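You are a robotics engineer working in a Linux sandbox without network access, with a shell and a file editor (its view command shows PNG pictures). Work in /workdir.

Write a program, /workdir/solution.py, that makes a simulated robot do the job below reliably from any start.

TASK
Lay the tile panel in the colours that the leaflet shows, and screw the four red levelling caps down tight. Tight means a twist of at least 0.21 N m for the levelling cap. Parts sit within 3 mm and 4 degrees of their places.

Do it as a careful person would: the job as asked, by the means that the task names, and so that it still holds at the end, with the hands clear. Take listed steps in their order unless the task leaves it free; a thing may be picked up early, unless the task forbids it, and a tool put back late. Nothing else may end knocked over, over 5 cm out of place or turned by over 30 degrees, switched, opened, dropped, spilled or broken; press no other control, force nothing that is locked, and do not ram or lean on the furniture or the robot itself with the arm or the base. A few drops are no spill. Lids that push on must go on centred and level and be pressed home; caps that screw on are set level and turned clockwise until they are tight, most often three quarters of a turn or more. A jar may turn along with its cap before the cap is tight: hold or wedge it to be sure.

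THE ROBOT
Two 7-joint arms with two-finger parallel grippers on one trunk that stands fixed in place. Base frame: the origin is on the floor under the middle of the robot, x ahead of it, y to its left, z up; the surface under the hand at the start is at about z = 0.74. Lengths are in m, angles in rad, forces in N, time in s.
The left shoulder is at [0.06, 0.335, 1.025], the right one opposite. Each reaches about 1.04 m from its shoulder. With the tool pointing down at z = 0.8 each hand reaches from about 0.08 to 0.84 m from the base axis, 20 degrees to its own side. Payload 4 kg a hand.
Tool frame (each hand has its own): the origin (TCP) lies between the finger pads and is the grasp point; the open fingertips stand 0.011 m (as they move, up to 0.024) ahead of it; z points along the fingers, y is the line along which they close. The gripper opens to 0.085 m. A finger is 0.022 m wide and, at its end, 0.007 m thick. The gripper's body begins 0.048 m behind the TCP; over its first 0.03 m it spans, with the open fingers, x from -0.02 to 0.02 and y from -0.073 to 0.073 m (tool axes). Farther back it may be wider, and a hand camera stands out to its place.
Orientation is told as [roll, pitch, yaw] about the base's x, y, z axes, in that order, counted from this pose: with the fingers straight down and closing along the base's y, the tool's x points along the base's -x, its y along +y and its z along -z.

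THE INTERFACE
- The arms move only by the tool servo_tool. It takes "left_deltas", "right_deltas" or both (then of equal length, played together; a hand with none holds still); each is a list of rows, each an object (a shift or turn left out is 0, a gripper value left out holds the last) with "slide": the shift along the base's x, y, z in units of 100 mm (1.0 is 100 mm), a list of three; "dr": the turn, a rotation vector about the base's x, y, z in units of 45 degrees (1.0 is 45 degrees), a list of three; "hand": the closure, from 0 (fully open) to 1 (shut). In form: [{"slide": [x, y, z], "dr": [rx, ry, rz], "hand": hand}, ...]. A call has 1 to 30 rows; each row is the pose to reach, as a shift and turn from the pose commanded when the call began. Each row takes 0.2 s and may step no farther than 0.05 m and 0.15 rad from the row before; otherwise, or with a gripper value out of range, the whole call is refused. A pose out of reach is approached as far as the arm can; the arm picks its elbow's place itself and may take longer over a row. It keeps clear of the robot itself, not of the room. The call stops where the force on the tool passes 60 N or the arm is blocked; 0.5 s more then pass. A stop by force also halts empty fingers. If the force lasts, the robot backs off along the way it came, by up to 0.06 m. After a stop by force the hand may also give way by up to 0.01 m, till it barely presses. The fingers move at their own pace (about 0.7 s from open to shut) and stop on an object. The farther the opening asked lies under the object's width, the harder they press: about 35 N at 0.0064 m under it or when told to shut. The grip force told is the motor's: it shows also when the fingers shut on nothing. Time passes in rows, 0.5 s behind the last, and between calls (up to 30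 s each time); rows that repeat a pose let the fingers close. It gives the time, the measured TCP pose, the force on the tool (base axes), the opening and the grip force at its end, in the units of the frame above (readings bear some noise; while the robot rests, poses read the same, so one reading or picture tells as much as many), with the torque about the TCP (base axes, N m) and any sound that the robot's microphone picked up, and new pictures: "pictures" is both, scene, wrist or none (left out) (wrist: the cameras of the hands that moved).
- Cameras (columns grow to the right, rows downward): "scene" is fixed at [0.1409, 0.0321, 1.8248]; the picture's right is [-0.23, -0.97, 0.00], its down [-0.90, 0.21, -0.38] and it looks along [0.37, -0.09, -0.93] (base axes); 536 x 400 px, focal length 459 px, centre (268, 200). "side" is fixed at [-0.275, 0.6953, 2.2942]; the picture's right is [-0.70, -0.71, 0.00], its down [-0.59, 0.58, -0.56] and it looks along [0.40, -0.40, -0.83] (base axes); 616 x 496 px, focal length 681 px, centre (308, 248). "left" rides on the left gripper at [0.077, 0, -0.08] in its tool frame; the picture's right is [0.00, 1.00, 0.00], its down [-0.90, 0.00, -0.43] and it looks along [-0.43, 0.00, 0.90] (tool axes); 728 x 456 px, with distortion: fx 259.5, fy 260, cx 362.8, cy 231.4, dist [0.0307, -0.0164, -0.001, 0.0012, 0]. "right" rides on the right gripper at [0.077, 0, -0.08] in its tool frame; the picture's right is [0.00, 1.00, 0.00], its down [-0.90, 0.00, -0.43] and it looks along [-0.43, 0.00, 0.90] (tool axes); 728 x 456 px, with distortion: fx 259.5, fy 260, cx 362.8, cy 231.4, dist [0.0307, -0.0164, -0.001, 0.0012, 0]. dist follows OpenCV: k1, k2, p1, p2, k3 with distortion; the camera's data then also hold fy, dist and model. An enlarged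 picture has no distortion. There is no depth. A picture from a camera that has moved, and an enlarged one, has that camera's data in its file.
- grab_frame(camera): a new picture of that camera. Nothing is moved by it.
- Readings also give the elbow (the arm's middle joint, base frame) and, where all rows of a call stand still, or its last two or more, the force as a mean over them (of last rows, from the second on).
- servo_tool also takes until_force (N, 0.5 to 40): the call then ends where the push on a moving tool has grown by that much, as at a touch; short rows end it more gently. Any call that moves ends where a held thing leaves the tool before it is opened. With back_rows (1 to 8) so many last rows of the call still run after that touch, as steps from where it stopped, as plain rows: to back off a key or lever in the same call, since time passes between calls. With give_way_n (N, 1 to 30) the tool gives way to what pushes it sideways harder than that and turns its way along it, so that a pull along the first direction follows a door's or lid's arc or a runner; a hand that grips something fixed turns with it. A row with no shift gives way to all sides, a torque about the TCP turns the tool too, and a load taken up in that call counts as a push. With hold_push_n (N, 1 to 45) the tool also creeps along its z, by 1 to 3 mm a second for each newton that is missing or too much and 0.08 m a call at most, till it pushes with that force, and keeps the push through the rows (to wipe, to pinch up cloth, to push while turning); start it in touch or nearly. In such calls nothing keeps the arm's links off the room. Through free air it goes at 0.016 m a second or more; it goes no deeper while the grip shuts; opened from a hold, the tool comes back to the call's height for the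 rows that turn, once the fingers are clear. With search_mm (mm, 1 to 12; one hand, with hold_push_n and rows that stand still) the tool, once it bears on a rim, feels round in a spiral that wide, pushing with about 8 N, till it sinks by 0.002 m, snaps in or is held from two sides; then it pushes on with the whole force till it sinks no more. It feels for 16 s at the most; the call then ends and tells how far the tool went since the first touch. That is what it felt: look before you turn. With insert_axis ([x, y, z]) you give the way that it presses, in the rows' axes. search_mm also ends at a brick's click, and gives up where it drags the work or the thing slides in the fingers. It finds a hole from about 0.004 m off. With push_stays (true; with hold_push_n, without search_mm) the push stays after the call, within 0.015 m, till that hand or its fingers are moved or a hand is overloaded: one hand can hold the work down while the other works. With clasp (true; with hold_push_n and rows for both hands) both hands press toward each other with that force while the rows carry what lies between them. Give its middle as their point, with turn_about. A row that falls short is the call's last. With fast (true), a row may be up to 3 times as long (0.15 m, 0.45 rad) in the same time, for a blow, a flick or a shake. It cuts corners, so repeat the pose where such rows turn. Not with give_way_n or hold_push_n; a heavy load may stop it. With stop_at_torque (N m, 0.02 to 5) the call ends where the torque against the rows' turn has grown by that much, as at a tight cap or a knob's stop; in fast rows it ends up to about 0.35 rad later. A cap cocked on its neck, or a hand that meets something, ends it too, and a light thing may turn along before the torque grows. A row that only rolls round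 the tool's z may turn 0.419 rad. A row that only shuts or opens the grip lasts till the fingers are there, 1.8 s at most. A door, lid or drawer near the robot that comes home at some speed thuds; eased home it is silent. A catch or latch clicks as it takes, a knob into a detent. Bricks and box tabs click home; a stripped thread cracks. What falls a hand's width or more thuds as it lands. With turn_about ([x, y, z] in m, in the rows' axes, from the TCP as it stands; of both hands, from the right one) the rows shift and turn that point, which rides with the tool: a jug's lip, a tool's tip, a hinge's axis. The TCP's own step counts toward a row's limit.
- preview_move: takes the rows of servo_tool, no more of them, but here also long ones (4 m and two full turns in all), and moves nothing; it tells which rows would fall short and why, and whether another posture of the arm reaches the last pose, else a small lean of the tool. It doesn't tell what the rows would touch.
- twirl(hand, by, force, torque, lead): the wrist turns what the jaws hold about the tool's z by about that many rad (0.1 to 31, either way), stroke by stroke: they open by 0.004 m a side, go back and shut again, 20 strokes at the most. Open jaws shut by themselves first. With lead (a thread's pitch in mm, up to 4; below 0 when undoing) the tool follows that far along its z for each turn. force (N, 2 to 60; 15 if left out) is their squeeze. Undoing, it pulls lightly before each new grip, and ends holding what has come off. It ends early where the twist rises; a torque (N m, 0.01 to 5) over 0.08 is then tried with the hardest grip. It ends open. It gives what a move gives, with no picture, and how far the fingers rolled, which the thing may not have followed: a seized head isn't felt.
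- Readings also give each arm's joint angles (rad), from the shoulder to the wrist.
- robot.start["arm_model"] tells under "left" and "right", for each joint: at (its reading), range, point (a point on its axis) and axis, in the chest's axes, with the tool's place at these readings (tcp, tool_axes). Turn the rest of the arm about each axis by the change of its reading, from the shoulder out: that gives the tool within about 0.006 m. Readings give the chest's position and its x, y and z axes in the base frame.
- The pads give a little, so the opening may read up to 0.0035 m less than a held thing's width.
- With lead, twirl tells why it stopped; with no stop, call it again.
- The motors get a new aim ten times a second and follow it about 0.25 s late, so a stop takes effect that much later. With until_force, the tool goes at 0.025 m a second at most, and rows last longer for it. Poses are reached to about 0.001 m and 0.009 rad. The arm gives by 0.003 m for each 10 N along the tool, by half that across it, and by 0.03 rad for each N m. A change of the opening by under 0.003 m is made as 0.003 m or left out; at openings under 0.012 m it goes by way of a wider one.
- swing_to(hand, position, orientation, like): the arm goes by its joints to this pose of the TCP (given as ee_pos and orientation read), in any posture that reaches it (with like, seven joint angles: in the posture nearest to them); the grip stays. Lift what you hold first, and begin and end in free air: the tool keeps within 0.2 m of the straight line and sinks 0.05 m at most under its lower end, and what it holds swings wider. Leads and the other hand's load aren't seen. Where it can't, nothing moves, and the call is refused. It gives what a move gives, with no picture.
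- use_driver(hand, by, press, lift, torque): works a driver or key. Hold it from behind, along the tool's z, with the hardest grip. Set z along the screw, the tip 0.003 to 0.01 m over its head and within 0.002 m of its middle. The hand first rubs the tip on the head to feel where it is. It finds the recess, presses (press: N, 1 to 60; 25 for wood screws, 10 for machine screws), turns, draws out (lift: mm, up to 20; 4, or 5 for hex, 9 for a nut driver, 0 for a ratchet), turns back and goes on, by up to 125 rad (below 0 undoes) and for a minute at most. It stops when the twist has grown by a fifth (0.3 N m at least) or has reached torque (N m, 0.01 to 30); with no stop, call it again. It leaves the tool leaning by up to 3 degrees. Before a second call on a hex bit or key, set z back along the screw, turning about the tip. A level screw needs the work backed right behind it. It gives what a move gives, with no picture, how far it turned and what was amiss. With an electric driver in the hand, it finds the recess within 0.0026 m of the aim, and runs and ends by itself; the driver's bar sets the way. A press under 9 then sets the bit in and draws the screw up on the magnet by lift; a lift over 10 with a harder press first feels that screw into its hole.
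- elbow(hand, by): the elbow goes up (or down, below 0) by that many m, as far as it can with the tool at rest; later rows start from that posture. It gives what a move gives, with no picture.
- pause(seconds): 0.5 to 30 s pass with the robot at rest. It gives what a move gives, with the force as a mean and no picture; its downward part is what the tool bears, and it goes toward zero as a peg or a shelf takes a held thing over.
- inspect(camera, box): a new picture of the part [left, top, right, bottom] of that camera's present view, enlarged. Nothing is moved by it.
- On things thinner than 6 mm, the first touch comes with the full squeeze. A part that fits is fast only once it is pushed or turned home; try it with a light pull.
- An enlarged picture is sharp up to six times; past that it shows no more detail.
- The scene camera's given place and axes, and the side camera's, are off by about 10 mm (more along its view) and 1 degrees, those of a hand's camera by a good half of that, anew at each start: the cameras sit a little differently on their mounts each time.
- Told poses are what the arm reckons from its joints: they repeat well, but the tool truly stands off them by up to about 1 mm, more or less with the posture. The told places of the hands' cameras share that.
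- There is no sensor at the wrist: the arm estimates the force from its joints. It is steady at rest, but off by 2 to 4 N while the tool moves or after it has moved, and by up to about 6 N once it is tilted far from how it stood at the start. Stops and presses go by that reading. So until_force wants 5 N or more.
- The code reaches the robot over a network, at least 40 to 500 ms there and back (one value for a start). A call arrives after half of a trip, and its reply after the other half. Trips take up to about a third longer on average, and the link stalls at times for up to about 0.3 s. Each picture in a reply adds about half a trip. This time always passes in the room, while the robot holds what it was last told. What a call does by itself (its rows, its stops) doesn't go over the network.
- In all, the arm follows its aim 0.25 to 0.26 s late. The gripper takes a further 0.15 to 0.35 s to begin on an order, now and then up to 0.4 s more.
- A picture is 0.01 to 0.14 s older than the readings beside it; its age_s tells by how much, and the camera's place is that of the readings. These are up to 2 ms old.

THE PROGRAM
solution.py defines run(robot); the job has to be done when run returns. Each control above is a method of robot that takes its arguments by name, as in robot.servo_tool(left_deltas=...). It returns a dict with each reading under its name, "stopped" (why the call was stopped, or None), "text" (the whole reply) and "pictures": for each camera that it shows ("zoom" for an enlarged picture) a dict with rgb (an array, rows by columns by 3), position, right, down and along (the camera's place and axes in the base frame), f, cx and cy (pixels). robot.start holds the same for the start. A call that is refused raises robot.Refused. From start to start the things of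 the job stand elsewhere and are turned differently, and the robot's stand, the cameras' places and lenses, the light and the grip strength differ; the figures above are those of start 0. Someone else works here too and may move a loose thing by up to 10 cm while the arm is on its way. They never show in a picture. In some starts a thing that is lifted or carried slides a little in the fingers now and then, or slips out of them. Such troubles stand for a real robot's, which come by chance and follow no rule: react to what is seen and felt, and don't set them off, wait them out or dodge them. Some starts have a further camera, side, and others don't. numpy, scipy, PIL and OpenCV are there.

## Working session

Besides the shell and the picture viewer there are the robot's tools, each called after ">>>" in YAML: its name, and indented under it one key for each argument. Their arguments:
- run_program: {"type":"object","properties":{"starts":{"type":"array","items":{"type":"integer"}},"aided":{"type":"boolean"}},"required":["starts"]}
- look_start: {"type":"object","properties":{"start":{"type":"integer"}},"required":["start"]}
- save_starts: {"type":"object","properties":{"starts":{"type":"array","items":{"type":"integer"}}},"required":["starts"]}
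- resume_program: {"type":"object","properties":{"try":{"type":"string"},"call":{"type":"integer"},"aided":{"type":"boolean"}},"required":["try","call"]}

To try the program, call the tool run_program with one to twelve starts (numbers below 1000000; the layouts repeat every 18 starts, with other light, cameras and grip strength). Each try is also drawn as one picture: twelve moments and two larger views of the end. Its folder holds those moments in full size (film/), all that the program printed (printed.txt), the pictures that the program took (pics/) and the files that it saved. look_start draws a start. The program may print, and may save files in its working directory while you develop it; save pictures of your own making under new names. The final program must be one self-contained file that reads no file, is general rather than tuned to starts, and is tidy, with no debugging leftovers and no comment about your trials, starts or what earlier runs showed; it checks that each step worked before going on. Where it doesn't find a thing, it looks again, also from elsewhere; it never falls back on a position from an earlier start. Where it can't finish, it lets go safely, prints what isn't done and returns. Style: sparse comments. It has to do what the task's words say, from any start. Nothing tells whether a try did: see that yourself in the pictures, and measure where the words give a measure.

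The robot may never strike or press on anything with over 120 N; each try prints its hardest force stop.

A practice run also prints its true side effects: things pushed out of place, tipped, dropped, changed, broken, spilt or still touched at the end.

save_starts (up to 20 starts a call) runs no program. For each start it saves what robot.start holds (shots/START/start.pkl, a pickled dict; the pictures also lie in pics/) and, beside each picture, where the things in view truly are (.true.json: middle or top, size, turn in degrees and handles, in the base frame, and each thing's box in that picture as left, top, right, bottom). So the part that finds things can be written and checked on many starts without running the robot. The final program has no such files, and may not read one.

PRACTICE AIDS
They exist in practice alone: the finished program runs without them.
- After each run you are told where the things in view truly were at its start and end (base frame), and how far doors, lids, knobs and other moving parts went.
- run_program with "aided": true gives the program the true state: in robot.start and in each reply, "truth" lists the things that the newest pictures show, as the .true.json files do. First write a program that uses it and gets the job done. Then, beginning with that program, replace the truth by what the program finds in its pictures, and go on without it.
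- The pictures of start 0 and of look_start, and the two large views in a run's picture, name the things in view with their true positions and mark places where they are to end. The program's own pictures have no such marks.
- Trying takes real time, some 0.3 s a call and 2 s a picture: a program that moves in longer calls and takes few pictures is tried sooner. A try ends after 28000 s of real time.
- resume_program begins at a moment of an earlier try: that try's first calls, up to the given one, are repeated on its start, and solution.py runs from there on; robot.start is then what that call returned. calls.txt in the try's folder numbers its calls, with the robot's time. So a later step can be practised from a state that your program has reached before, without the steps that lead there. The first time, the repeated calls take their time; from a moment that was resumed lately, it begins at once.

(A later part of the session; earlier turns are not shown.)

```bash
cd /workdir && ls && wc src/* && cat src/a_model.py
```

```text
dev
pics
runs
shots
solution.py
src
start0
tl.py
tl.txt
v
  160   821  6387 src/a_model.py
  217  1554 12410 src/b_vision.py
   78   611  4496 src/c_find.py
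  455  2986 23293 total
"""Lay the tile panel that the leaflet shows and screw its four levelling caps down tight."""
import itertools
from collections import Counter, namedtuple

import cv2
import numpy as np
from scipy.optimize import least_squares
from scipy.spatial.transform import Rotation

# Poses are 4 x 4 matrices. A part's origin is the middle of its top, x along its length.
# The board's origin is the middle of the plate's top, x along the batten, y away from it.
TABLE_Z = 0.74
SUPPLY_TOP = 0.009
PLATE_TOP = 0.021
PLATE_HALF = np.array([0.162, 0.108])
BATTEN_Y, BATTEN_WIDTH, BATTEN_TOP = -0.099, 0.018, 0.005
STUD_TOP = 0.026
STUDS = [(0.0, -0.0325), (-0.0725, 0.0175), (0.0725, 0.0175), (0.0, 0.0675)]
SIZES = {'long': (0.14, 0.045, 0.012), 'half': (0.0675, 0.045, 0.012),
         'border': (0.14, 0.02, 0.012), 'cap': (0.033, 0.033, 0.025)}
SEATS = [('long', -0.0725, -0.0575), ('long', 0.0725, -0.0575),
         ('half', -0.10875, -0.0075), ('long', 0.0, -0.0075), ('half', 0.10875, -0.0075),
         ('long', -0.0725, 0.0425), ('long', 0.0725, 0.0425),
         ('border', -0.0725, 0.08), ('border', 0.0725, 0.08)]
SPACERS = [(s * x, y, False) for s in (-1, 1) for x in (0.04, 0.092, 0.128)
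           for y in (-0.0825, -0.0325, 0.0175, 0.0675, 0.0925)]
SPACERS += [(s * 0.145, y, True) for s in (-1, 1) for y in (-0.0575, -0.0075, 0.0425, 0.08)]
SPACERS += [(0.0, -0.0575, True), (0.0, 0.0425, True), (-0.0725, -0.0075, True), (0.0725, -0.0075, True)]
TILE_COLOURS = ('green', 'white', 'yellow', 'blue')

# Mixes of red, green and blue that are higher on a thing than on what lies around it.
KEYS = {'green': (-0.7, 1.5, -0.4), 'white': (0.0, 0.1, 0.7), 'yellow': (0.7, 0.5, -0.5),
        'blue': (-0.8, 0.0, 1.0), 'red': (0.7, -0.7, 0.0), 'hole': (-0.8, 0.0, 0.0),
        'spacer': (0.25, 0.3, 0.25), 'plate': (-1.2, 0.0, 1.0)}

Solid = namedtuple('Solid', 'points key')


class Stuck(Exception):
    """The job cannot go on."""


def transform(rotation, position):
    pose = np.eye(4)
    pose[:3, :3], pose[:3, 3] = rotation, position
    return pose


def at(x=0.0, y=0.0, z=0.0, yaw=0.0):
    return transform(Rotation.from_euler('z', yaw).as_matrix(), (x, y, z))


def nudge(step):
    return transform(Rotation.from_rotvec(step[3:]).as_matrix(), step[:3])


def apply(pose, points):
    return np.asarray(points) @ pose[:3, :3].T + pose[:3, 3]


def wrap(angle, period=2 * np.pi):
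    return (angle + period / 2) % period - period / 2


def yaw_of(pose):
    return np.arctan2(pose[1, 0] - pose[0, 1], pose[0, 0] + pose[1, 1])


def tilt_of(pose):
    return np.arccos(np.clip(pose[2, 2], -1, 1))


def levelled(pose):
    return at(*pose[:3, 3], yaw_of(pose))


def apart(a, b):
    return np.linalg.norm(a[:2, 3] - b[:2, 3])


def box(xs, ys, zs):
    return np.array(list(itertools.product(xs, ys, zs)))


def bevelled(xs, ys, depth, bevel):
    inward = np.array([bevel, -bevel])
    return np.vstack([box(xs, ys, (-depth, -bevel)), box(xs + inward, ys + inward, (0,))])


def drum(radius, heights, sides=24):
    turn = np.arange(sides) * 2 * np.pi / sides
    return np.array([(radius * np.cos(a), radius * np.sin(a), z) for a in turn for z in heights])


def moved(solids, pose):
    return [Solid(apply(pose, s.points), s.key) for s in solids]


class Part:
    def __init__(self, colour, shape, pose, share=0.0):
        self.colour, self.shape, self.pose, self.share = colour, shape, pose, share
        self.size = np.array(SIZES[shape])

    def __str__(self):
        return 'levelling cap' if self.shape == 'cap' else f'{self.colour} {self.shape} tile'

    def like(self, other):
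        return (self.colour, self.shape) == (other.colour, other.shape)

    def placed(self, pose, share=0.0):
        return Part(self.colour, self.shape, pose, share)

    def solids(self):
        if self.shape == 'cap':
            return [Solid(drum(0.0165, (-0.025, -0.023)), 'red'), Solid(drum(0.0121, (-0.017, 0)), 'red'),
                    Solid(drum(0.0022, (0,), 8), 'hole')]
        return [Solid(bevelled(*np.outer(self.size[:2] / 2, (-1, 1)), 0.006, 0.0012), self.colour)]

    def clearance(self, points):
        """How far the points lie from the part's footprint."""
        local = apply(np.linalg.inv(levelled(self.pose)), points)[..., :2]
        if self.shape == 'cap':
            return np.linalg.norm(local, axis=-1) - self.size[0] / 2
        return np.linalg.norm(np.maximum(abs(local) - self.size[:2] / 2, 0), axis=-1)


def board_solids(laid):
    """The board and the parts on it. A solid without a key only hides what is behind it."""
    x, y = np.outer(PLATE_HALF, (-1, 1))
    solids = [Solid(bevelled(x, (BATTEN_Y, y[1] + 0.0007), 0.009, 0.0012), 'plate'),
              Solid(box(1.02 * x, (y[0], y[0] + BATTEN_WIDTH), (-0.009, BATTEN_TOP)), None)]
    for u, v, across in SPACERS:
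        ends = (-0.006, 0.006) if across else (-0.007, 0.007)
        ridge = np.vstack([box(ends, (-0.002, 0.002), (0, 0.003)), box(ends, (-0.0003, 0.0003), (0.006,))])
        bare = all(part.clearance([u, v, 0]) > 0.004 for part in laid)
        solids.append(Solid(apply(at(u, v, 0, across * np.pi / 2), ridge), 'spacer' if bare else None))
    for part in laid:
        if part.shape != 'cap':
            solids += moved(part.solids(), part.pose)
    solids += [Solid(drum(0.0025, (0, STUD_TOP), 6) + (u, v, 0), None) for u, v in STUDS]
    solids += [Solid(apply(part.pose, drum(0.018, (-0.025, 0.002), 12)), None) for part in laid if part.shape == 'cap']
    return solids


def fingertip(width):
    """How far the fingertips stand ahead of the tool point at this opening."""
    return np.interp(width, (0, 0.02, 0.03, 0.045, 0.065, 0.085), (0.0237, 0.024, 0.0235, 0.0218, 0.0177, 0.011))


def gripper_solids(width):
    """The gripper in the hand's frame: at the tool point, z up the wrist, x away from the camera."""
    tip = -fingertip(width)
    shapes = [box((-0.017, 0.02), (-0.05, 0.05), (0.047, 0.07))]
    for side in (-1, 1):
        shapes.append(box((-0.012, 0.012), side * (width / 2 + np.array([-0.001, 0.009])), (tip - 0.001, tip + 0.04)))
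        shapes.append(np.vstack([box((-0.015, 0.015), side * (width / 2 + np.array([0.004, 0.018])), (tip + 0.032,)),
                                 box((-0.016, 0.02), side * (width / 4 + np.array([0.005, 0.048])), (0.038, 0.06))]))
    return [Solid(points, None) for points in shapes]
```

```bash
cd /workdir && cat src/b_vision.py src/c_find.py
```

```text
def ramp(value, width):
    return np.clip(value / width + 0.5, 0, 1)


def colour_maps(rgb):
    """How much each pixel of a white-balanced picture looks like each material, 0 to 1."""
    log = np.log(rgb + 2)
    warm, cool = log[..., 0] - log[..., 1], log[..., 2] - log[..., 1]
    bright = rgb.mean(-1)
    lit = ramp(bright - 35, 20)
    wood = ramp(warm - 0.05, 0.04) * ramp(0.33 - warm, 0.1) * ramp(-0.04 - cool, 0.04) * ramp(cool + 0.33, 0.08) * lit
    level = np.median(bright[wood > 0.5]) if (wood > 0.5).sum() > 100 else 110
    grey = ramp(cool - warm + 0.11, 0.06) * ramp(0.2 + warm - cool, 0.1) * ramp(cool + 0.09, 0.05)
    pale = ramp(bright - min(1.35 * level, 190), 20)
    return {'green': ramp(0.02 - warm, 0.05) * ramp(-0.08 - cool, 0.05) * lit,
            'yellow': ramp(-0.31 - cool, 0.08) * ramp(warm - 0.02, 0.04) * ramp(0.36 - warm, 0.1) * ramp(bright - level, 20),
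            'blue': ramp(cool - warm - 0.22, 0.14) * lit,
            'red': ramp(warm - 0.42, 0.2) * ramp(cool + 0.45, 0.1) * ramp(rgb[..., 0] - 50, 30),
            'white': grey * pale, 'plate': grey * (1 - pale) * lit, 'wood': wood}


class View:
    """A hand camera's picture, undistorted and white-balanced, with the hand's pose at that moment."""

    def __init__(self, picture, arm):
        self.arm, self.hand, self.width = arm, arm.measured(), arm.width()
        self.told = transform(np.array([picture[k] for k in ('right', 'down', 'along')]).T, picture['position'])
        self.focal = np.array([picture['f'], picture.get('fy', picture['f'])])
        self.centre = np.array([picture['cx'], picture['cy']])
        self.raw = picture['rgb'].astype(np.float32)
        self.shape = self.raw.shape[:2]
        if picture.get('dist') is not None:
            lens = np.array([[self.focal[0], 0, self.centre[0]], [0, self.focal[1], self.centre[1]], [0, 0, 1]])
            maps = cv2.initUndistortRectifyMap(lens, np.array(picture['dist']), None, lens, self.shape[::-1], cv2.CV_32FC1)
            self.raw = cv2.remap(self.raw, *maps, cv2.INTER_CUBIC, borderMode=cv2.BORDER_REPLICATE).clip(0, 255)

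    @property
    def rgb(self):
        return self.raw / self.arm.cast

    @property
    def camera(self):
        return self.told @ self.arm.mount

    def pixels(self, points):
        return points[..., :2] / np.maximum(points[..., 2:], 1e-3) * self.focal + self.centre

    def contour(self, points):
        """The corners of a convex solid's silhouette, in order. All points are in the camera's frame."""
        near = 0.015
        front, back = points[points[:, 2] > near], points[points[:, 2] <= near]
        if len(front) < 2:
            return front[:0]
        cuts = [a + (b - a) * (a[2] - near) / (a[2] - b[2]) for a in front for b in back]
        points = np.vstack([front] + cuts)
        return points[cv2.convexHull(self.pixels(points).astype(np.float32), returnPoints=False).ravel()]

    def paint(self, solids):
        """A map of which solid shows at each pixel, later ones on top, and each solid's contour."""
        labels = np.full(self.shape, -1, np.int32)
        solids = moved(solids + moved(gripper_solids(self.width), self.hand), np.linalg.inv(self.camera))
        contours = [self.contour(s.points) for s in solids]
        for index, contour in enumerate(contours):
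            if len(contour) > 2:
                cv2.fillConvexPoly(labels, np.round(self.pixels(contour) * 4).astype(np.int32), index, shift=2)
        return labels, contours

    def overhead(self, frame, half, step, hiding=()):
        """The picture laid onto the frame's xy plane (columns along x), and a map of what was in sight."""
        xs, ys = (np.arange(-round(h / step), round(h / step) + 1) * step for h in half)
        grid = np.stack(np.broadcast_arrays(xs, ys[:, None], 0.0), -1)
        points = apply(np.linalg.inv(self.camera) @ frame, grid)
        where = self.pixels(points).astype(np.float32)
        free = (self.paint(list(hiding))[0] < 0).astype(np.uint8)
        seen = (cv2.remap(free, where, None, cv2.INTER_NEAREST) > 0) & (points[..., 2] > 0.02)
        camera = apply(np.linalg.inv(frame), self.camera[:3, 3])
        seen &= np.linalg.norm(grid - camera, axis=-1) < 2.1 * abs(camera[2])
        return cv2.remap(cv2.GaussianBlur(self.rgb, (0, 0), 0.6), where, None, cv2.INTER_LINEAR) * seen[..., None], seen

    def edges(self, solids, pose, spread, hiding):
        """Match the solids' silhouettes with edges in the picture.

        Returns points on the solids, the planes through the camera in which their edges were seen,
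        weights, and how many points should have been in sight.
        """
        labels, contours = self.paint(moved(solids, pose) + list(hiding))
        rows = []
        for index, (solid, contour) in enumerate(zip(solids, contours)):
            if solid.key is None or len(contour) < 3:
                continue
            for a, b in zip(contour, np.roll(contour, -1, 0)):
                run = np.diff(self.pixels(np.array([a, b])), axis=0)[0]
                if np.hypot(*run) > 2:
                    count = int(np.clip(np.linalg.norm(b - a) / 0.003, 1, 80))
                    rows += [(*(a + (b - a) * (k + 0.5) / count), *run / np.hypot(*run), index, count) for k in range(count)]
        rows = np.array(rows).reshape(-1, 7)
        where = self.pixels(rows[:, :3])
        inside = np.all((where > 8) & (where < np.array(self.shape[::-1]) - 9), axis=1)
        rows, where = rows[inside], where[inside]
        outward, owner = rows[:, [4, 3]] * (1, -1), rows[:, 5].astype(int)
        keys = np.array([s.key or '' for s in solids] + [''] * (len(contours) - len(solids) + 1))
        clear = np.ones(len(rows), bool)
        for offset in (-1.5, 2, 4):
            other = labels[tuple(np.round(where + offset * outward).astype(int).T[::-1])]
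            clear &= (other <= owner) & ((offset < 0) | (keys[other] != 'red') | (keys[owner] != 'red'))
        rows, where, outward, owner = rows[clear], where[clear], outward[clear], owner[clear]
        if not len(rows):
            return np.zeros((0, 3)), np.zeros((0, 3)), np.zeros(0), 0

        window = np.maximum(spread * self.focal[0] / rows[:, 2], 0.8)
        offsets = np.arange(-2 * int(2.5 * window.max() + 4), 2 * int(2.5 * window.max() + 4) + 1) / 2
        line = where[:, None] + outward[:, None] * offsets[:, None]
        rgb = self.rgb
        profile = sum(cv2.remap(rgb, (line + k * rows[:, None, 3:5]).astype(np.float32), None, cv2.INTER_LINEAR,
                                borderMode=cv2.BORDER_REPLICATE) for k in (-0.8, 0, 0.8)) / 3
        signal = np.einsum('ijk,ik->ij', profile, np.array([KEYS[k] for k in keys[owner]]))
        fall = -2 * np.gradient(cv2.GaussianBlur(signal, (9, 1), 1.3), axis=1)
        peaks = (fall > np.roll(fall, 1, 1)) & (fall >= np.roll(fall, -1, 1))
        best = np.argmax((fall * peaks * np.exp(-0.5 * (offsets / window[:, None]) ** 2))[:, 1:-1], axis=1) + 1
        before, peak, after = (fall[np.arange(len(best)), best + k] for k in (-1, 0, 1))
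        shift = offsets[best] + 0.25 * (before - after) / np.minimum(before - 2 * peak + after, -1e-6)
        found = (peak > 3) & (abs(shift) < 2.5 * window)

        rays = np.c_[(where + outward * shift[:, None] - self.centre) / self.focal, np.ones(len(rows))]
        planes = np.cross(rays, np.c_[rows[:, 3:5], np.zeros(len(rows))])
        planes /= np.linalg.norm(planes, axis=1)[:, None]
        weights = np.minimum(peak / 10, 1) / np.sqrt(rows[:, 6]) * np.minimum(0.15 / rows[:, 2], 1) ** 2
        points = apply(np.linalg.inv(pose) @ self.camera, rows[:, :3])
        return points[found], planes[found], weights[found], len(rows)

    def fit(self, solids, guess, slack, spread=0.002, hiding=()):
        """Refine a pose, given its slack (x, y, z, roll, pitch, yaw). Returns it with the share of edges that agree."""
        step, stiffness = np.zeros(6), np.diag((0.0005 / np.array(slack)) ** 2)
        into_camera = np.linalg.inv(self.camera) @ guess
        for spread in np.geomspace(spread, 0.0005, 5):
            points, planes, weights, expected = self.edges(solids, guess @ nudge(step), spread, hiding)
            if len(points) < 8:
                return guess, 0.0
            for _ in range(4):
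                pose = into_camera @ nudge(step)
                miss = np.sum(apply(pose, points) * planes, axis=1)
                normals = planes @ pose[:3, :3]
                slope = np.c_[normals, np.cross(points, normals)]
                weighted = slope.T * weights / (1 + (miss / spread) ** 2)
                change = np.linalg.solve(weighted @ slope + stiffness, -weighted @ miss - stiffness @ step)
                pose = nudge(step) @ nudge(change)
                step = np.r_[pose[:3, 3], Rotation.from_matrix(pose[:3, :3]).as_rotvec()]
        placed = apply(into_camera @ nudge(step), points)
        miss = np.sum(placed * planes, axis=1) / np.maximum(0.0008, 1.1 * placed[:, 2] / self.focal[0])
        return guess @ nudge(step), np.exp(-miss ** 2).sum() / expected


def best_match(picture, pattern, yaws):
    """Where and at which yaw a pattern correlates best: score, offset from the middle in pixels, yaw."""
    size = int(np.hypot(*pattern.shape[:2])) | 1
    middle = (np.array(pattern.shape[1::-1]) - 1) / 2
    best = (-np.inf, None, None)
    for yaw in yaws:
        turn = cv2.getRotationMatrix2D(tuple(middle), -np.degrees(yaw), 1)
        turn[:, 2] += size // 2 - middle
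        scores = cv2.matchTemplate(picture, cv2.warpAffine(pattern, turn, (size, size)), cv2.TM_CCORR)
        _, score, _, corner = cv2.minMaxLoc(scores)
        if score > best[0]:
            best = (score, corner - (np.array(scores.shape[::-1]) - 1) / 2, yaw)
    return best


def board_pattern(laid, step):
    """The board from above in three layers: plate, spacers, laid tiles."""
    half = PLATE_HALF + 0.015
    xs, ys = (np.arange(-round(h / step), round(h / step) + 1) * step for h in half)
    grid = np.stack(np.broadcast_arrays(xs, ys[:, None], 0.0), -1)
    plate = (abs(xs) < PLATE_HALF[0]) & ((ys > BATTEN_Y + BATTEN_WIDTH / 2) & (ys < PLATE_HALF[1]))[:, None]
    tiles = sum((part.clearance(grid) <= 0 for part in laid), np.zeros(plate.shape)) > 0
    spacers = np.zeros(plate.shape)
    for u, v, across in SPACERS:
        reach = (0.0025, 0.006) if across else (0.007, 0.0025)
        spacers += np.exp(-((grid[..., 0] - u) / reach[0]) ** 2 - ((grid[..., 1] - v) / reach[1]) ** 2)
    layers = [np.where(plate & ~tiles, 1.0, -1.0), 40 * spacers * ~tiles, 2.0 * tiles]
    return (np.dstack(layers) / plate.size).astype(np.float32)


def find_board(view, around, radius, laid, hiding=()):
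    """The board's rough pose within the radius around a pose at the plate's height."""
    pose = at(*around[:3, 3])
    for step, reach, yaws in ((0.003, radius, np.arange(0, 360, 3)), (0.0012, 0.01, np.arange(-3, 3.1, 0.5))):
        half = np.linalg.norm(PLATE_HALF + 0.02) + reach
        rgb, seen = view.overhead(pose @ at(z=0.003), (half, half), step, hiding)
        maps = colour_maps(rgb)
        grey = rgb.min(-1)
        ground = cv2.morphologyEx(grey, cv2.MORPH_OPEN, np.ones((int(0.012 / step) | 1,) * 2, np.uint8))
        specks = np.clip((grey - ground) / (ground + 20) * 2, 0, 1) * (ground > 25)
        tiles = np.clip(sum(maps[colour] for colour in TILE_COLOURS), 0, 1)
        layers = np.dstack([2 * maps['plate'] - 1, specks, 2 * tiles - 1]) * seen[..., None]
        _, offset, yaw = best_match(layers.astype(np.float32), board_pattern(laid, step), np.radians(yaws))
        pose = pose @ at(*offset * step, 0, yaw)
    return pose


def calibrate(views, poses):
    """The camera's true place on the hand and the board's pose, from several views of the board."""
    solids = board_solids([])
    matches = [view.edges(solids, pose, 0.0005, ()) for view, pose in zip(views, poses)]
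    start = levelled(poses[0])

    def unpack(x):
        return nudge(x[:6]), start @ at(*x[6:])

    def misses(x):
        mount, board = unpack(x)
        found = [np.sum(apply(np.linalg.inv(view.told @ mount) @ board, points) * planes, axis=1) * np.sqrt(weights)
                 for view, (points, planes, weights, _) in zip(views, matches)]
        return np.concatenate(found)

    return unpack(least_squares(misses, np.zeros(10), loss='soft_l1', f_scale=0.0002, x_scale=0.01).x)


def along_sight(view, pose, z):
    """The pose slid along the camera's line of sight to the given height."""
    camera = view.camera[:3, 3]
    return transform(pose[:3, :3], camera + (pose[:3, 3] - camera) * (z - camera[2]) / (pose[2, 3] - camera[2]))


def fit_part(view, part, levels, hiding=()):
    """Fit a part near its rough pose: flat on one of the levels if that explains the picture, else tilted."""
    solids, is_cap = part.solids(), part.shape == 'cap'
    spin = 1e-4 if is_cap else 0.1
    to_middle = at(z=-part.size[2] / 2 * is_cap)
    fits = []
    for level in levels:
        top = level + part.size[2]
        guess = along_sight(view, part.pose @ to_middle, top + to_middle[2, 3]) @ np.linalg.inv(to_middle)
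        fits.append(part.placed(*view.fit(solids, guess, (0.01, 0.01, 1e-4, 5e-4, 5e-4, spin), 0.004, hiding)))
    flat = max(fits, key=lambda fit: fit.share)
    if flat.share > 0.85:
        return flat
    leans = [(0, 0)] + is_cap * [(0.5 * np.cos(a), 0.5 * np.sin(a)) for a in np.arange(6) * np.pi / 3]
    for lean in leans:
        pose = flat.pose @ to_middle @ nudge([0, 0, 0, *lean, 0]) @ np.linalg.inv(to_middle)
        for spread in (0.004, 0.0015):
            pose, share = view.fit(solids, pose, (0.01, 0.01, 0.005, 0.2, 0.2, spin), spread, hiding)
        fits.append(part.placed(pose, share - 0.12))
    return max(fits, key=lambda fit: fit.share)


def match_part(part, layer, step):
    """A part's rough pose in an overhead colour layer that is centred on part.pose, or None."""
    half = part.size[:2] / 2
    xs, ys = (np.arange(-round(h / step), round(h / step) + 1) * step for h in half + 0.008)
    if part.shape == 'cap':
        bump = np.exp(-(xs ** 2 + ys[:, None] ** 2) / 0.013 ** 2)
        score, offset, _ = best_match(layer, (bump / bump.sum()).astype(np.float32), [0])
        return part.placed(part.pose @ at(*offset * step, half[0] * 0.7)) if score > 0.3 else None
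    outside = np.maximum(abs(xs) - half[0], abs(ys[:, None]) - half[1])
    inner, ring = outside < 0, outside > 0.001
    pattern = (inner / inner.sum() - ring / ring.sum()).astype(np.float32)
    score, offset, yaw = best_match(layer, pattern, np.radians(np.arange(0, 180, 3)))
    return part.placed(part.pose @ at(*offset * step, 0, yaw)) if score > 1.1 else None


def find_parts(view, table, hiding=()):
    """The tiles and caps that lie about in a picture."""
    height = view.camera[2, 3] - table
    step, half = height / 220, min(0.45, 1.6 * height)
    frame = at(*view.camera[:2, 3], table + 0.019, yaw_of(view.hand))
    rgb, seen = view.overhead(frame, (half, half), step, hiding)
    maps, levels = colour_maps(rgb), (table, table + SUPPLY_TOP)
    margin, parts = int(0.1 / step), []
    for colour in TILE_COLOURS + ('red',):
        mask = cv2.morphologyEx((maps[colour] > 0.5).astype(np.uint8), cv2.MORPH_OPEN, np.ones((int(0.009 / step) | 1,) * 2))
        count, labels, stats, _ = cv2.connectedComponentsWithStats(mask)
        for index in range(1, count):
            left, top, wide, high, area = stats[index]
            if not 0.0005 < area * step ** 2 < 0.025:
                continue
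            own = cv2.dilate((labels == index).astype(np.uint8), np.ones((5, 5))) > 0
            rim = (cv2.dilate(own.astype(np.uint8), np.ones((int(0.012 / step) | 1,) * 2)) > 0) & ~own
            if (maps['wood'] + maps['plate'])[rim].mean() < 0.4:
                continue
            layer = np.pad((2 * maps[colour] * own - 1) * seen, margin).astype(np.float32)
            layer = layer[top:top + high + 2 * margin, left:left + wide + 2 * margin]
            middle = frame @ at(*(np.array([left + (wide - 1) / 2, top + (high - 1) / 2]) - (len(seen) - 1) / 2) * step)
            xs, ys = ((np.arange(n) - (n - 1) / 2) * step for n in layer.shape[::-1])
            grid = apply(middle, np.stack(np.broadcast_arrays(xs, ys[:, None], 0.0), -1))
            shapes = {'red': ['cap'], 'blue': ['border']}.get(colour, ['long', 'half'] if seen[rim].all() else ['long'])
            for shape in shapes:
                while (layer > 0).sum() * step ** 2 > 0.55 * SIZES[shape][0] * SIZES[shape][1]:
                    part = match_part(Part(colour, shape, middle), layer, step)
                    if part is None:
                        break
                    layer[part.clearance(grid) < 0.008] = -1
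                    parts.append(fit_part(view, part, levels, hiding))
    return [part for part in parts if part.share > 0.5]
```

```bash
cd /workdir && cat dev/lib.py dev/load.py dev/mont.py dev/t6.py dev/c2.py; ls runs
```

```text
import sys;sys.path.insert(0,'dev')
from load import *
exec(''.join(open(f).read() for f in sorted(glob.glob('src/[a-c]_*.py'))))
class FA:
    def __init__(s,name): s.name=name;s.mount=np.eye(4);s.cast=np.float32([1.04,1.0,0.93]);s.read=None
    def measured(s): return transform(Rotation.from_euler('xyz',s.read[s.name+'_orientation']).as_matrix(),s.read[s.name+'_ee_pos'])
    def width(s): return s.read[s.name+'_gripper_width']
def mk(l,a):
    a.read=l['read'];return View(l['pic'],a)
def draw(v,solids,im=None,col=(0,255,255),z=1):
    im=cv2.resize(v.raw,None,fx=z,fy=z,interpolation=cv2.INTER_CUBIC).clip(0,255).astype('u1') if im is None else im
    for c in v.paint(solids)[1]:
        if len(c)>2: cv2.polylines(im,[np.round(((v.pixels(c)+.5)*z-.5)*16).clip(-1e6,1e6).astype('i4')],True,col,1,cv2.LINE_AA,4)
    return im
def tpose(t,z=None): return at(t['centre'][0],t['centre'][1],t['foot_top_z'][1] if z is None else z,np.radians(t['yaw']))
def diff(a,b):
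    d=np.linalg.inv(a)@b;return np.r_[d[:3,3]*1000,Rotation.from_matrix(d[:3,:3]).as_rotvec()*1000].round(1)
np.set_printoptions(suppress=True,linewidth=170)
import pickle,glob,re,sys,numpy as np,cv2
sys.path.insert(0,'dev');sys.path.insert(0,'.')
from mont import mont
def logs():
    return {int(re.search(r'start(\d+)',f).group(1)):pickle.load(open(f,'rb')) for f in sorted(glob.glob('runs/01[12]_start*/log.pkl'))}
def truth(s):
    import json
    T={}
    for f in glob.glob(f'shots/{s%18}/pics/*.true.json'):
        d=json.load(open(f));d=d['things'] if isinstance(d,dict) else d
        for t in d: T[(t['name'],tuple(t['centre']))]=t
    return list(T.values())
import pickle,sys,numpy as np,cv2
from PIL import Image
def mont(ims,cols,path='v/a.png',scale=1):
    h=max(i.shape[0] for i in ims);w=max(i.shape[1] for i in ims)
    rows=(len(ims)+cols-1)//cols;M=np.zeros((rows*h,cols*w,3),'u1')
    for k,i in enumerate(ims):
        if i.ndim==2: i=np.dstack([i]*3)
        M[k//cols*h:k//cols*h+i.shape[0],k%cols*w:k%cols*w+i.shape[1]]=np.clip(i,0,255)
    if scale!=1: M=cv2.resize(M,None,fx=scale,fy=scale,interpolation=cv2.INTER_AREA if scale<1 else cv2.INTER_CUBIC)
    Image.fromarray(M).save(path)
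from lib import *
import time
CAL=pickle.load(open('dev/cal.pkl','rb'));LL=logs()
def tp(t):
    n=t['name'].split();sh={'wall':'long','half':'half','border':'border','cap':'cap'}.get(n[1])
    if sh is None or n[0] in('long','small','tile'): return None
    p=Part('red' if sh=='cap' else n[0],sh,tpose(t));p.tilt=t['tilt'];return p
tags=sys.argv[1].split(',');E=[]
for s,L in LL.items():
    T=[p for p in map(tp,truth(s)) if p];got=set();msg=[];t0=time.time()
    for l in L:
        if l['tag'].split()[0] not in tags or (s,l['hand']) not in CAL: continue
        a=FA(l['hand']);a.mount,a.cast,B=CAL[s,a.name];v=mk(l,a);P=find_parts(v,B[2,3]-PLATE_TOP)
        if 'near' in tags and not any(apart(p.pose,v.hand)<0.01 for p in P): msg.append('MISS '+l['tag'])
        for p in P:
            j=min(range(len(T)),key=lambda j:apart(T[j].pose,p.pose)+(not T[j].like(p)));d=apart(T[j].pose,p.pose)+(not T[j].like(p))
            if d>0.015: msg.append(f'FALSE {p} {p.pose[:3,3].round(3)} q{p.share:.2f}');continue
            got.add(j);dz=(p.pose[2,3]-T[j].pose[2,3])*1000;tl=np.degrees(tilt_of(p.pose))
            if 'near' in tags and apart(p.pose,v.hand)>0.01: continue
            E.append((p.shape=='cap',d*1000,abs(dz),tl,p.share))
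            if d>(0.003 if "near" in tags else 0.009) or (abs(dz)>3 and "near" in tags) or tl>1: msg.append(f'{p} d{d*1000:.1f} dz{dz:.1f} t{tl:.0f}/{T[j].tilt} q{p.share:.2f}')
    print(s,round(time.time()-t0,1),'' if 'near' in tags else [str(T[j]) for j in range(len(T)) if j not in got and (s,'left' if T[j].pose[1,3]>0 else 'right') in CAL],msg)
E=np.array(E)
for c in(0,1): print(np.percentile(E[E[:,0]==c,1:],[5,50,95],axis=0).round(2).T.tolist())
import numpy as np, pickle, time
from scipy.spatial.transform import Rotation as Rot
DOWN=np.diag([-1.,1.,-1.])
def rz(a): return Rot.from_euler('z',a).as_matrix()
def frame(q): return Rot.from_rotvec([q[4],q[5],0]).as_matrix()@rz(q[3])@DOWN
class Arm:
    def __init__(s,robot,name):
        s.robot,s.name,s.side=robot,name,1 if name=='left' else -1
        o=robot.start[name+'_orientation']
        s.q=np.r_[robot.start[name+'_ee_pos'],o[2],o[0],o[1]];s.sh=np.array([0.06,0.335*s.side])
    def rows(s,goal):
        goal=np.r_[goal,np.zeros(6-len(goal))];d=goal-s.q
        n=max(1,int(np.ceil(max(np.linalg.norm(d[:3])/0.045,(abs(d[3])+np.linalg.norm(d[4:]))/0.145))))
        R=frame(s.q);out=[]
        for i in list(range(1,n+1))+[n]:
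            q=s.q+d*i/n
            out.append({'slide':((q-s.q)[:3]*10).tolist(),'dr':(Rot.from_matrix(frame(q)@R.T).as_rotvec()/(np.pi/4)).tolist()})
        s.q=goal
        return out
    def go(s,goal,**kw):
        goal=np.r_[goal,np.zeros(6-len(goal))]
        if abs(goal[3]-s.q[3])>3.5: s.go((goal+s.q)/2)
        s.last=s.robot.servo_tool(**{s.name+'_deltas':s.rows(goal)},**kw)
        e=np.array(s.last[s.name+'_ee_pos'])-goal[:3]
        if s.last['stopped'] or np.linalg.norm(e)>0.002: print('!!',s.name,goal.round(3),e.round(4),s.last['stopped'])
        return s.last
    def az(s,p): d=np.array(p[:2])-s.sh;return np.arctan2(d[1],d[0])
LOG=[]
def keep(tag,a,r,key=None):
    pic=r['pictures'][key or a.name]
    LOG.append(dict(tag=tag,hand=a.name,pic=pic,q=a.q.copy(),truth=r.get('truth'),read={k:v for k,v in a.last.items() if k.startswith(a.name)}))
    return r
def run(robot):
    t0=time.time()
    L,R=Arm(robot,'left'),Arm(robot,'right')
    for a in (R,L): keep('side',a,a.go([0.55,0.36*a.side,1.03,a.side*np.pi/2],pictures='wrist'))
    for a in (L,R):
        r=keep('mid',a,a.go([0.55,0.02*a.side,1.03,a.side*np.pi/2],pictures='wrist'))
        b=[t for t in r['truth'] if 'backer' in t['name']][0]['centre']
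        if a is L:
            keep('leaf',a,a.go([0.58,0.08,1.05,0,0,-0.6],pictures='wrist'))
            keep('leafz',a,robot.inspect(camera=a.name,box=[140,90,560,353]),'zoom')
        d=np.array(b[:2])-a.sh;c=a.sh+d*min(1,0.6/np.linalg.norm(d))
        for psi,t in ((0.3,0.3),(1.9,-0.3),(3.4,0.3),(5.0,-0.3)):
            yaw=a.az(c)+a.side*psi
            tilt=t*np.array([-np.sin(a.az(c)+0.8*np.sign(psi-2.5)),np.cos(a.az(c)+0.8*np.sign(psi-2.5))])
            keep('cal',a,a.go([*c,0.86,yaw,*tilt],pictures='wrist'))
        a.go([*c,0.9,a.side*2.5])
        T=[t for l in LOG if l['tag']=='side' and l['hand']==a.name for t in l['truth'] if t['centre'][1]*a.side>0.1]
        for nm in (['white wall','green wall'] if a is L else ['cap','yellow','blue','white half']):
            ts=[t for t in T if nm in t['name'] and np.linalg.norm(np.array(t['centre'][:2])-a.sh)<0.69]
            if not ts: continue
            t=ts[int(robot.start['left_ee_pos'][0]*1e4)%len(ts)];p=t['centre'][:2]
            yaw=np.radians(t['yaw']);yaw=a.az(p)+a.side*((a.side*(yaw-a.az(p))-0.2)%np.pi+0.2)
            keep('near '+nm,a,a.go([*p,0.84,yaw],pictures='wrist'))
        a.go([*a.q[:2],0.95,a.q[3]])
        a.go([0.42,0.45*a.side,1.0,a.side*np.pi/2])
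    pickle.dump(LOG,open('log.pkl','wb'))
002_start0
004_start0
005_start0
006_start0
007_start0
008_start0
009_start0
010_start0
011_start108
011_start109
011_start110
011_start111
012_start112
012_start113
012_start114
012_start115
012_start116
012_start117
012_start118
012_start119
012_start120
012_start121
012_start123
012_start125
```

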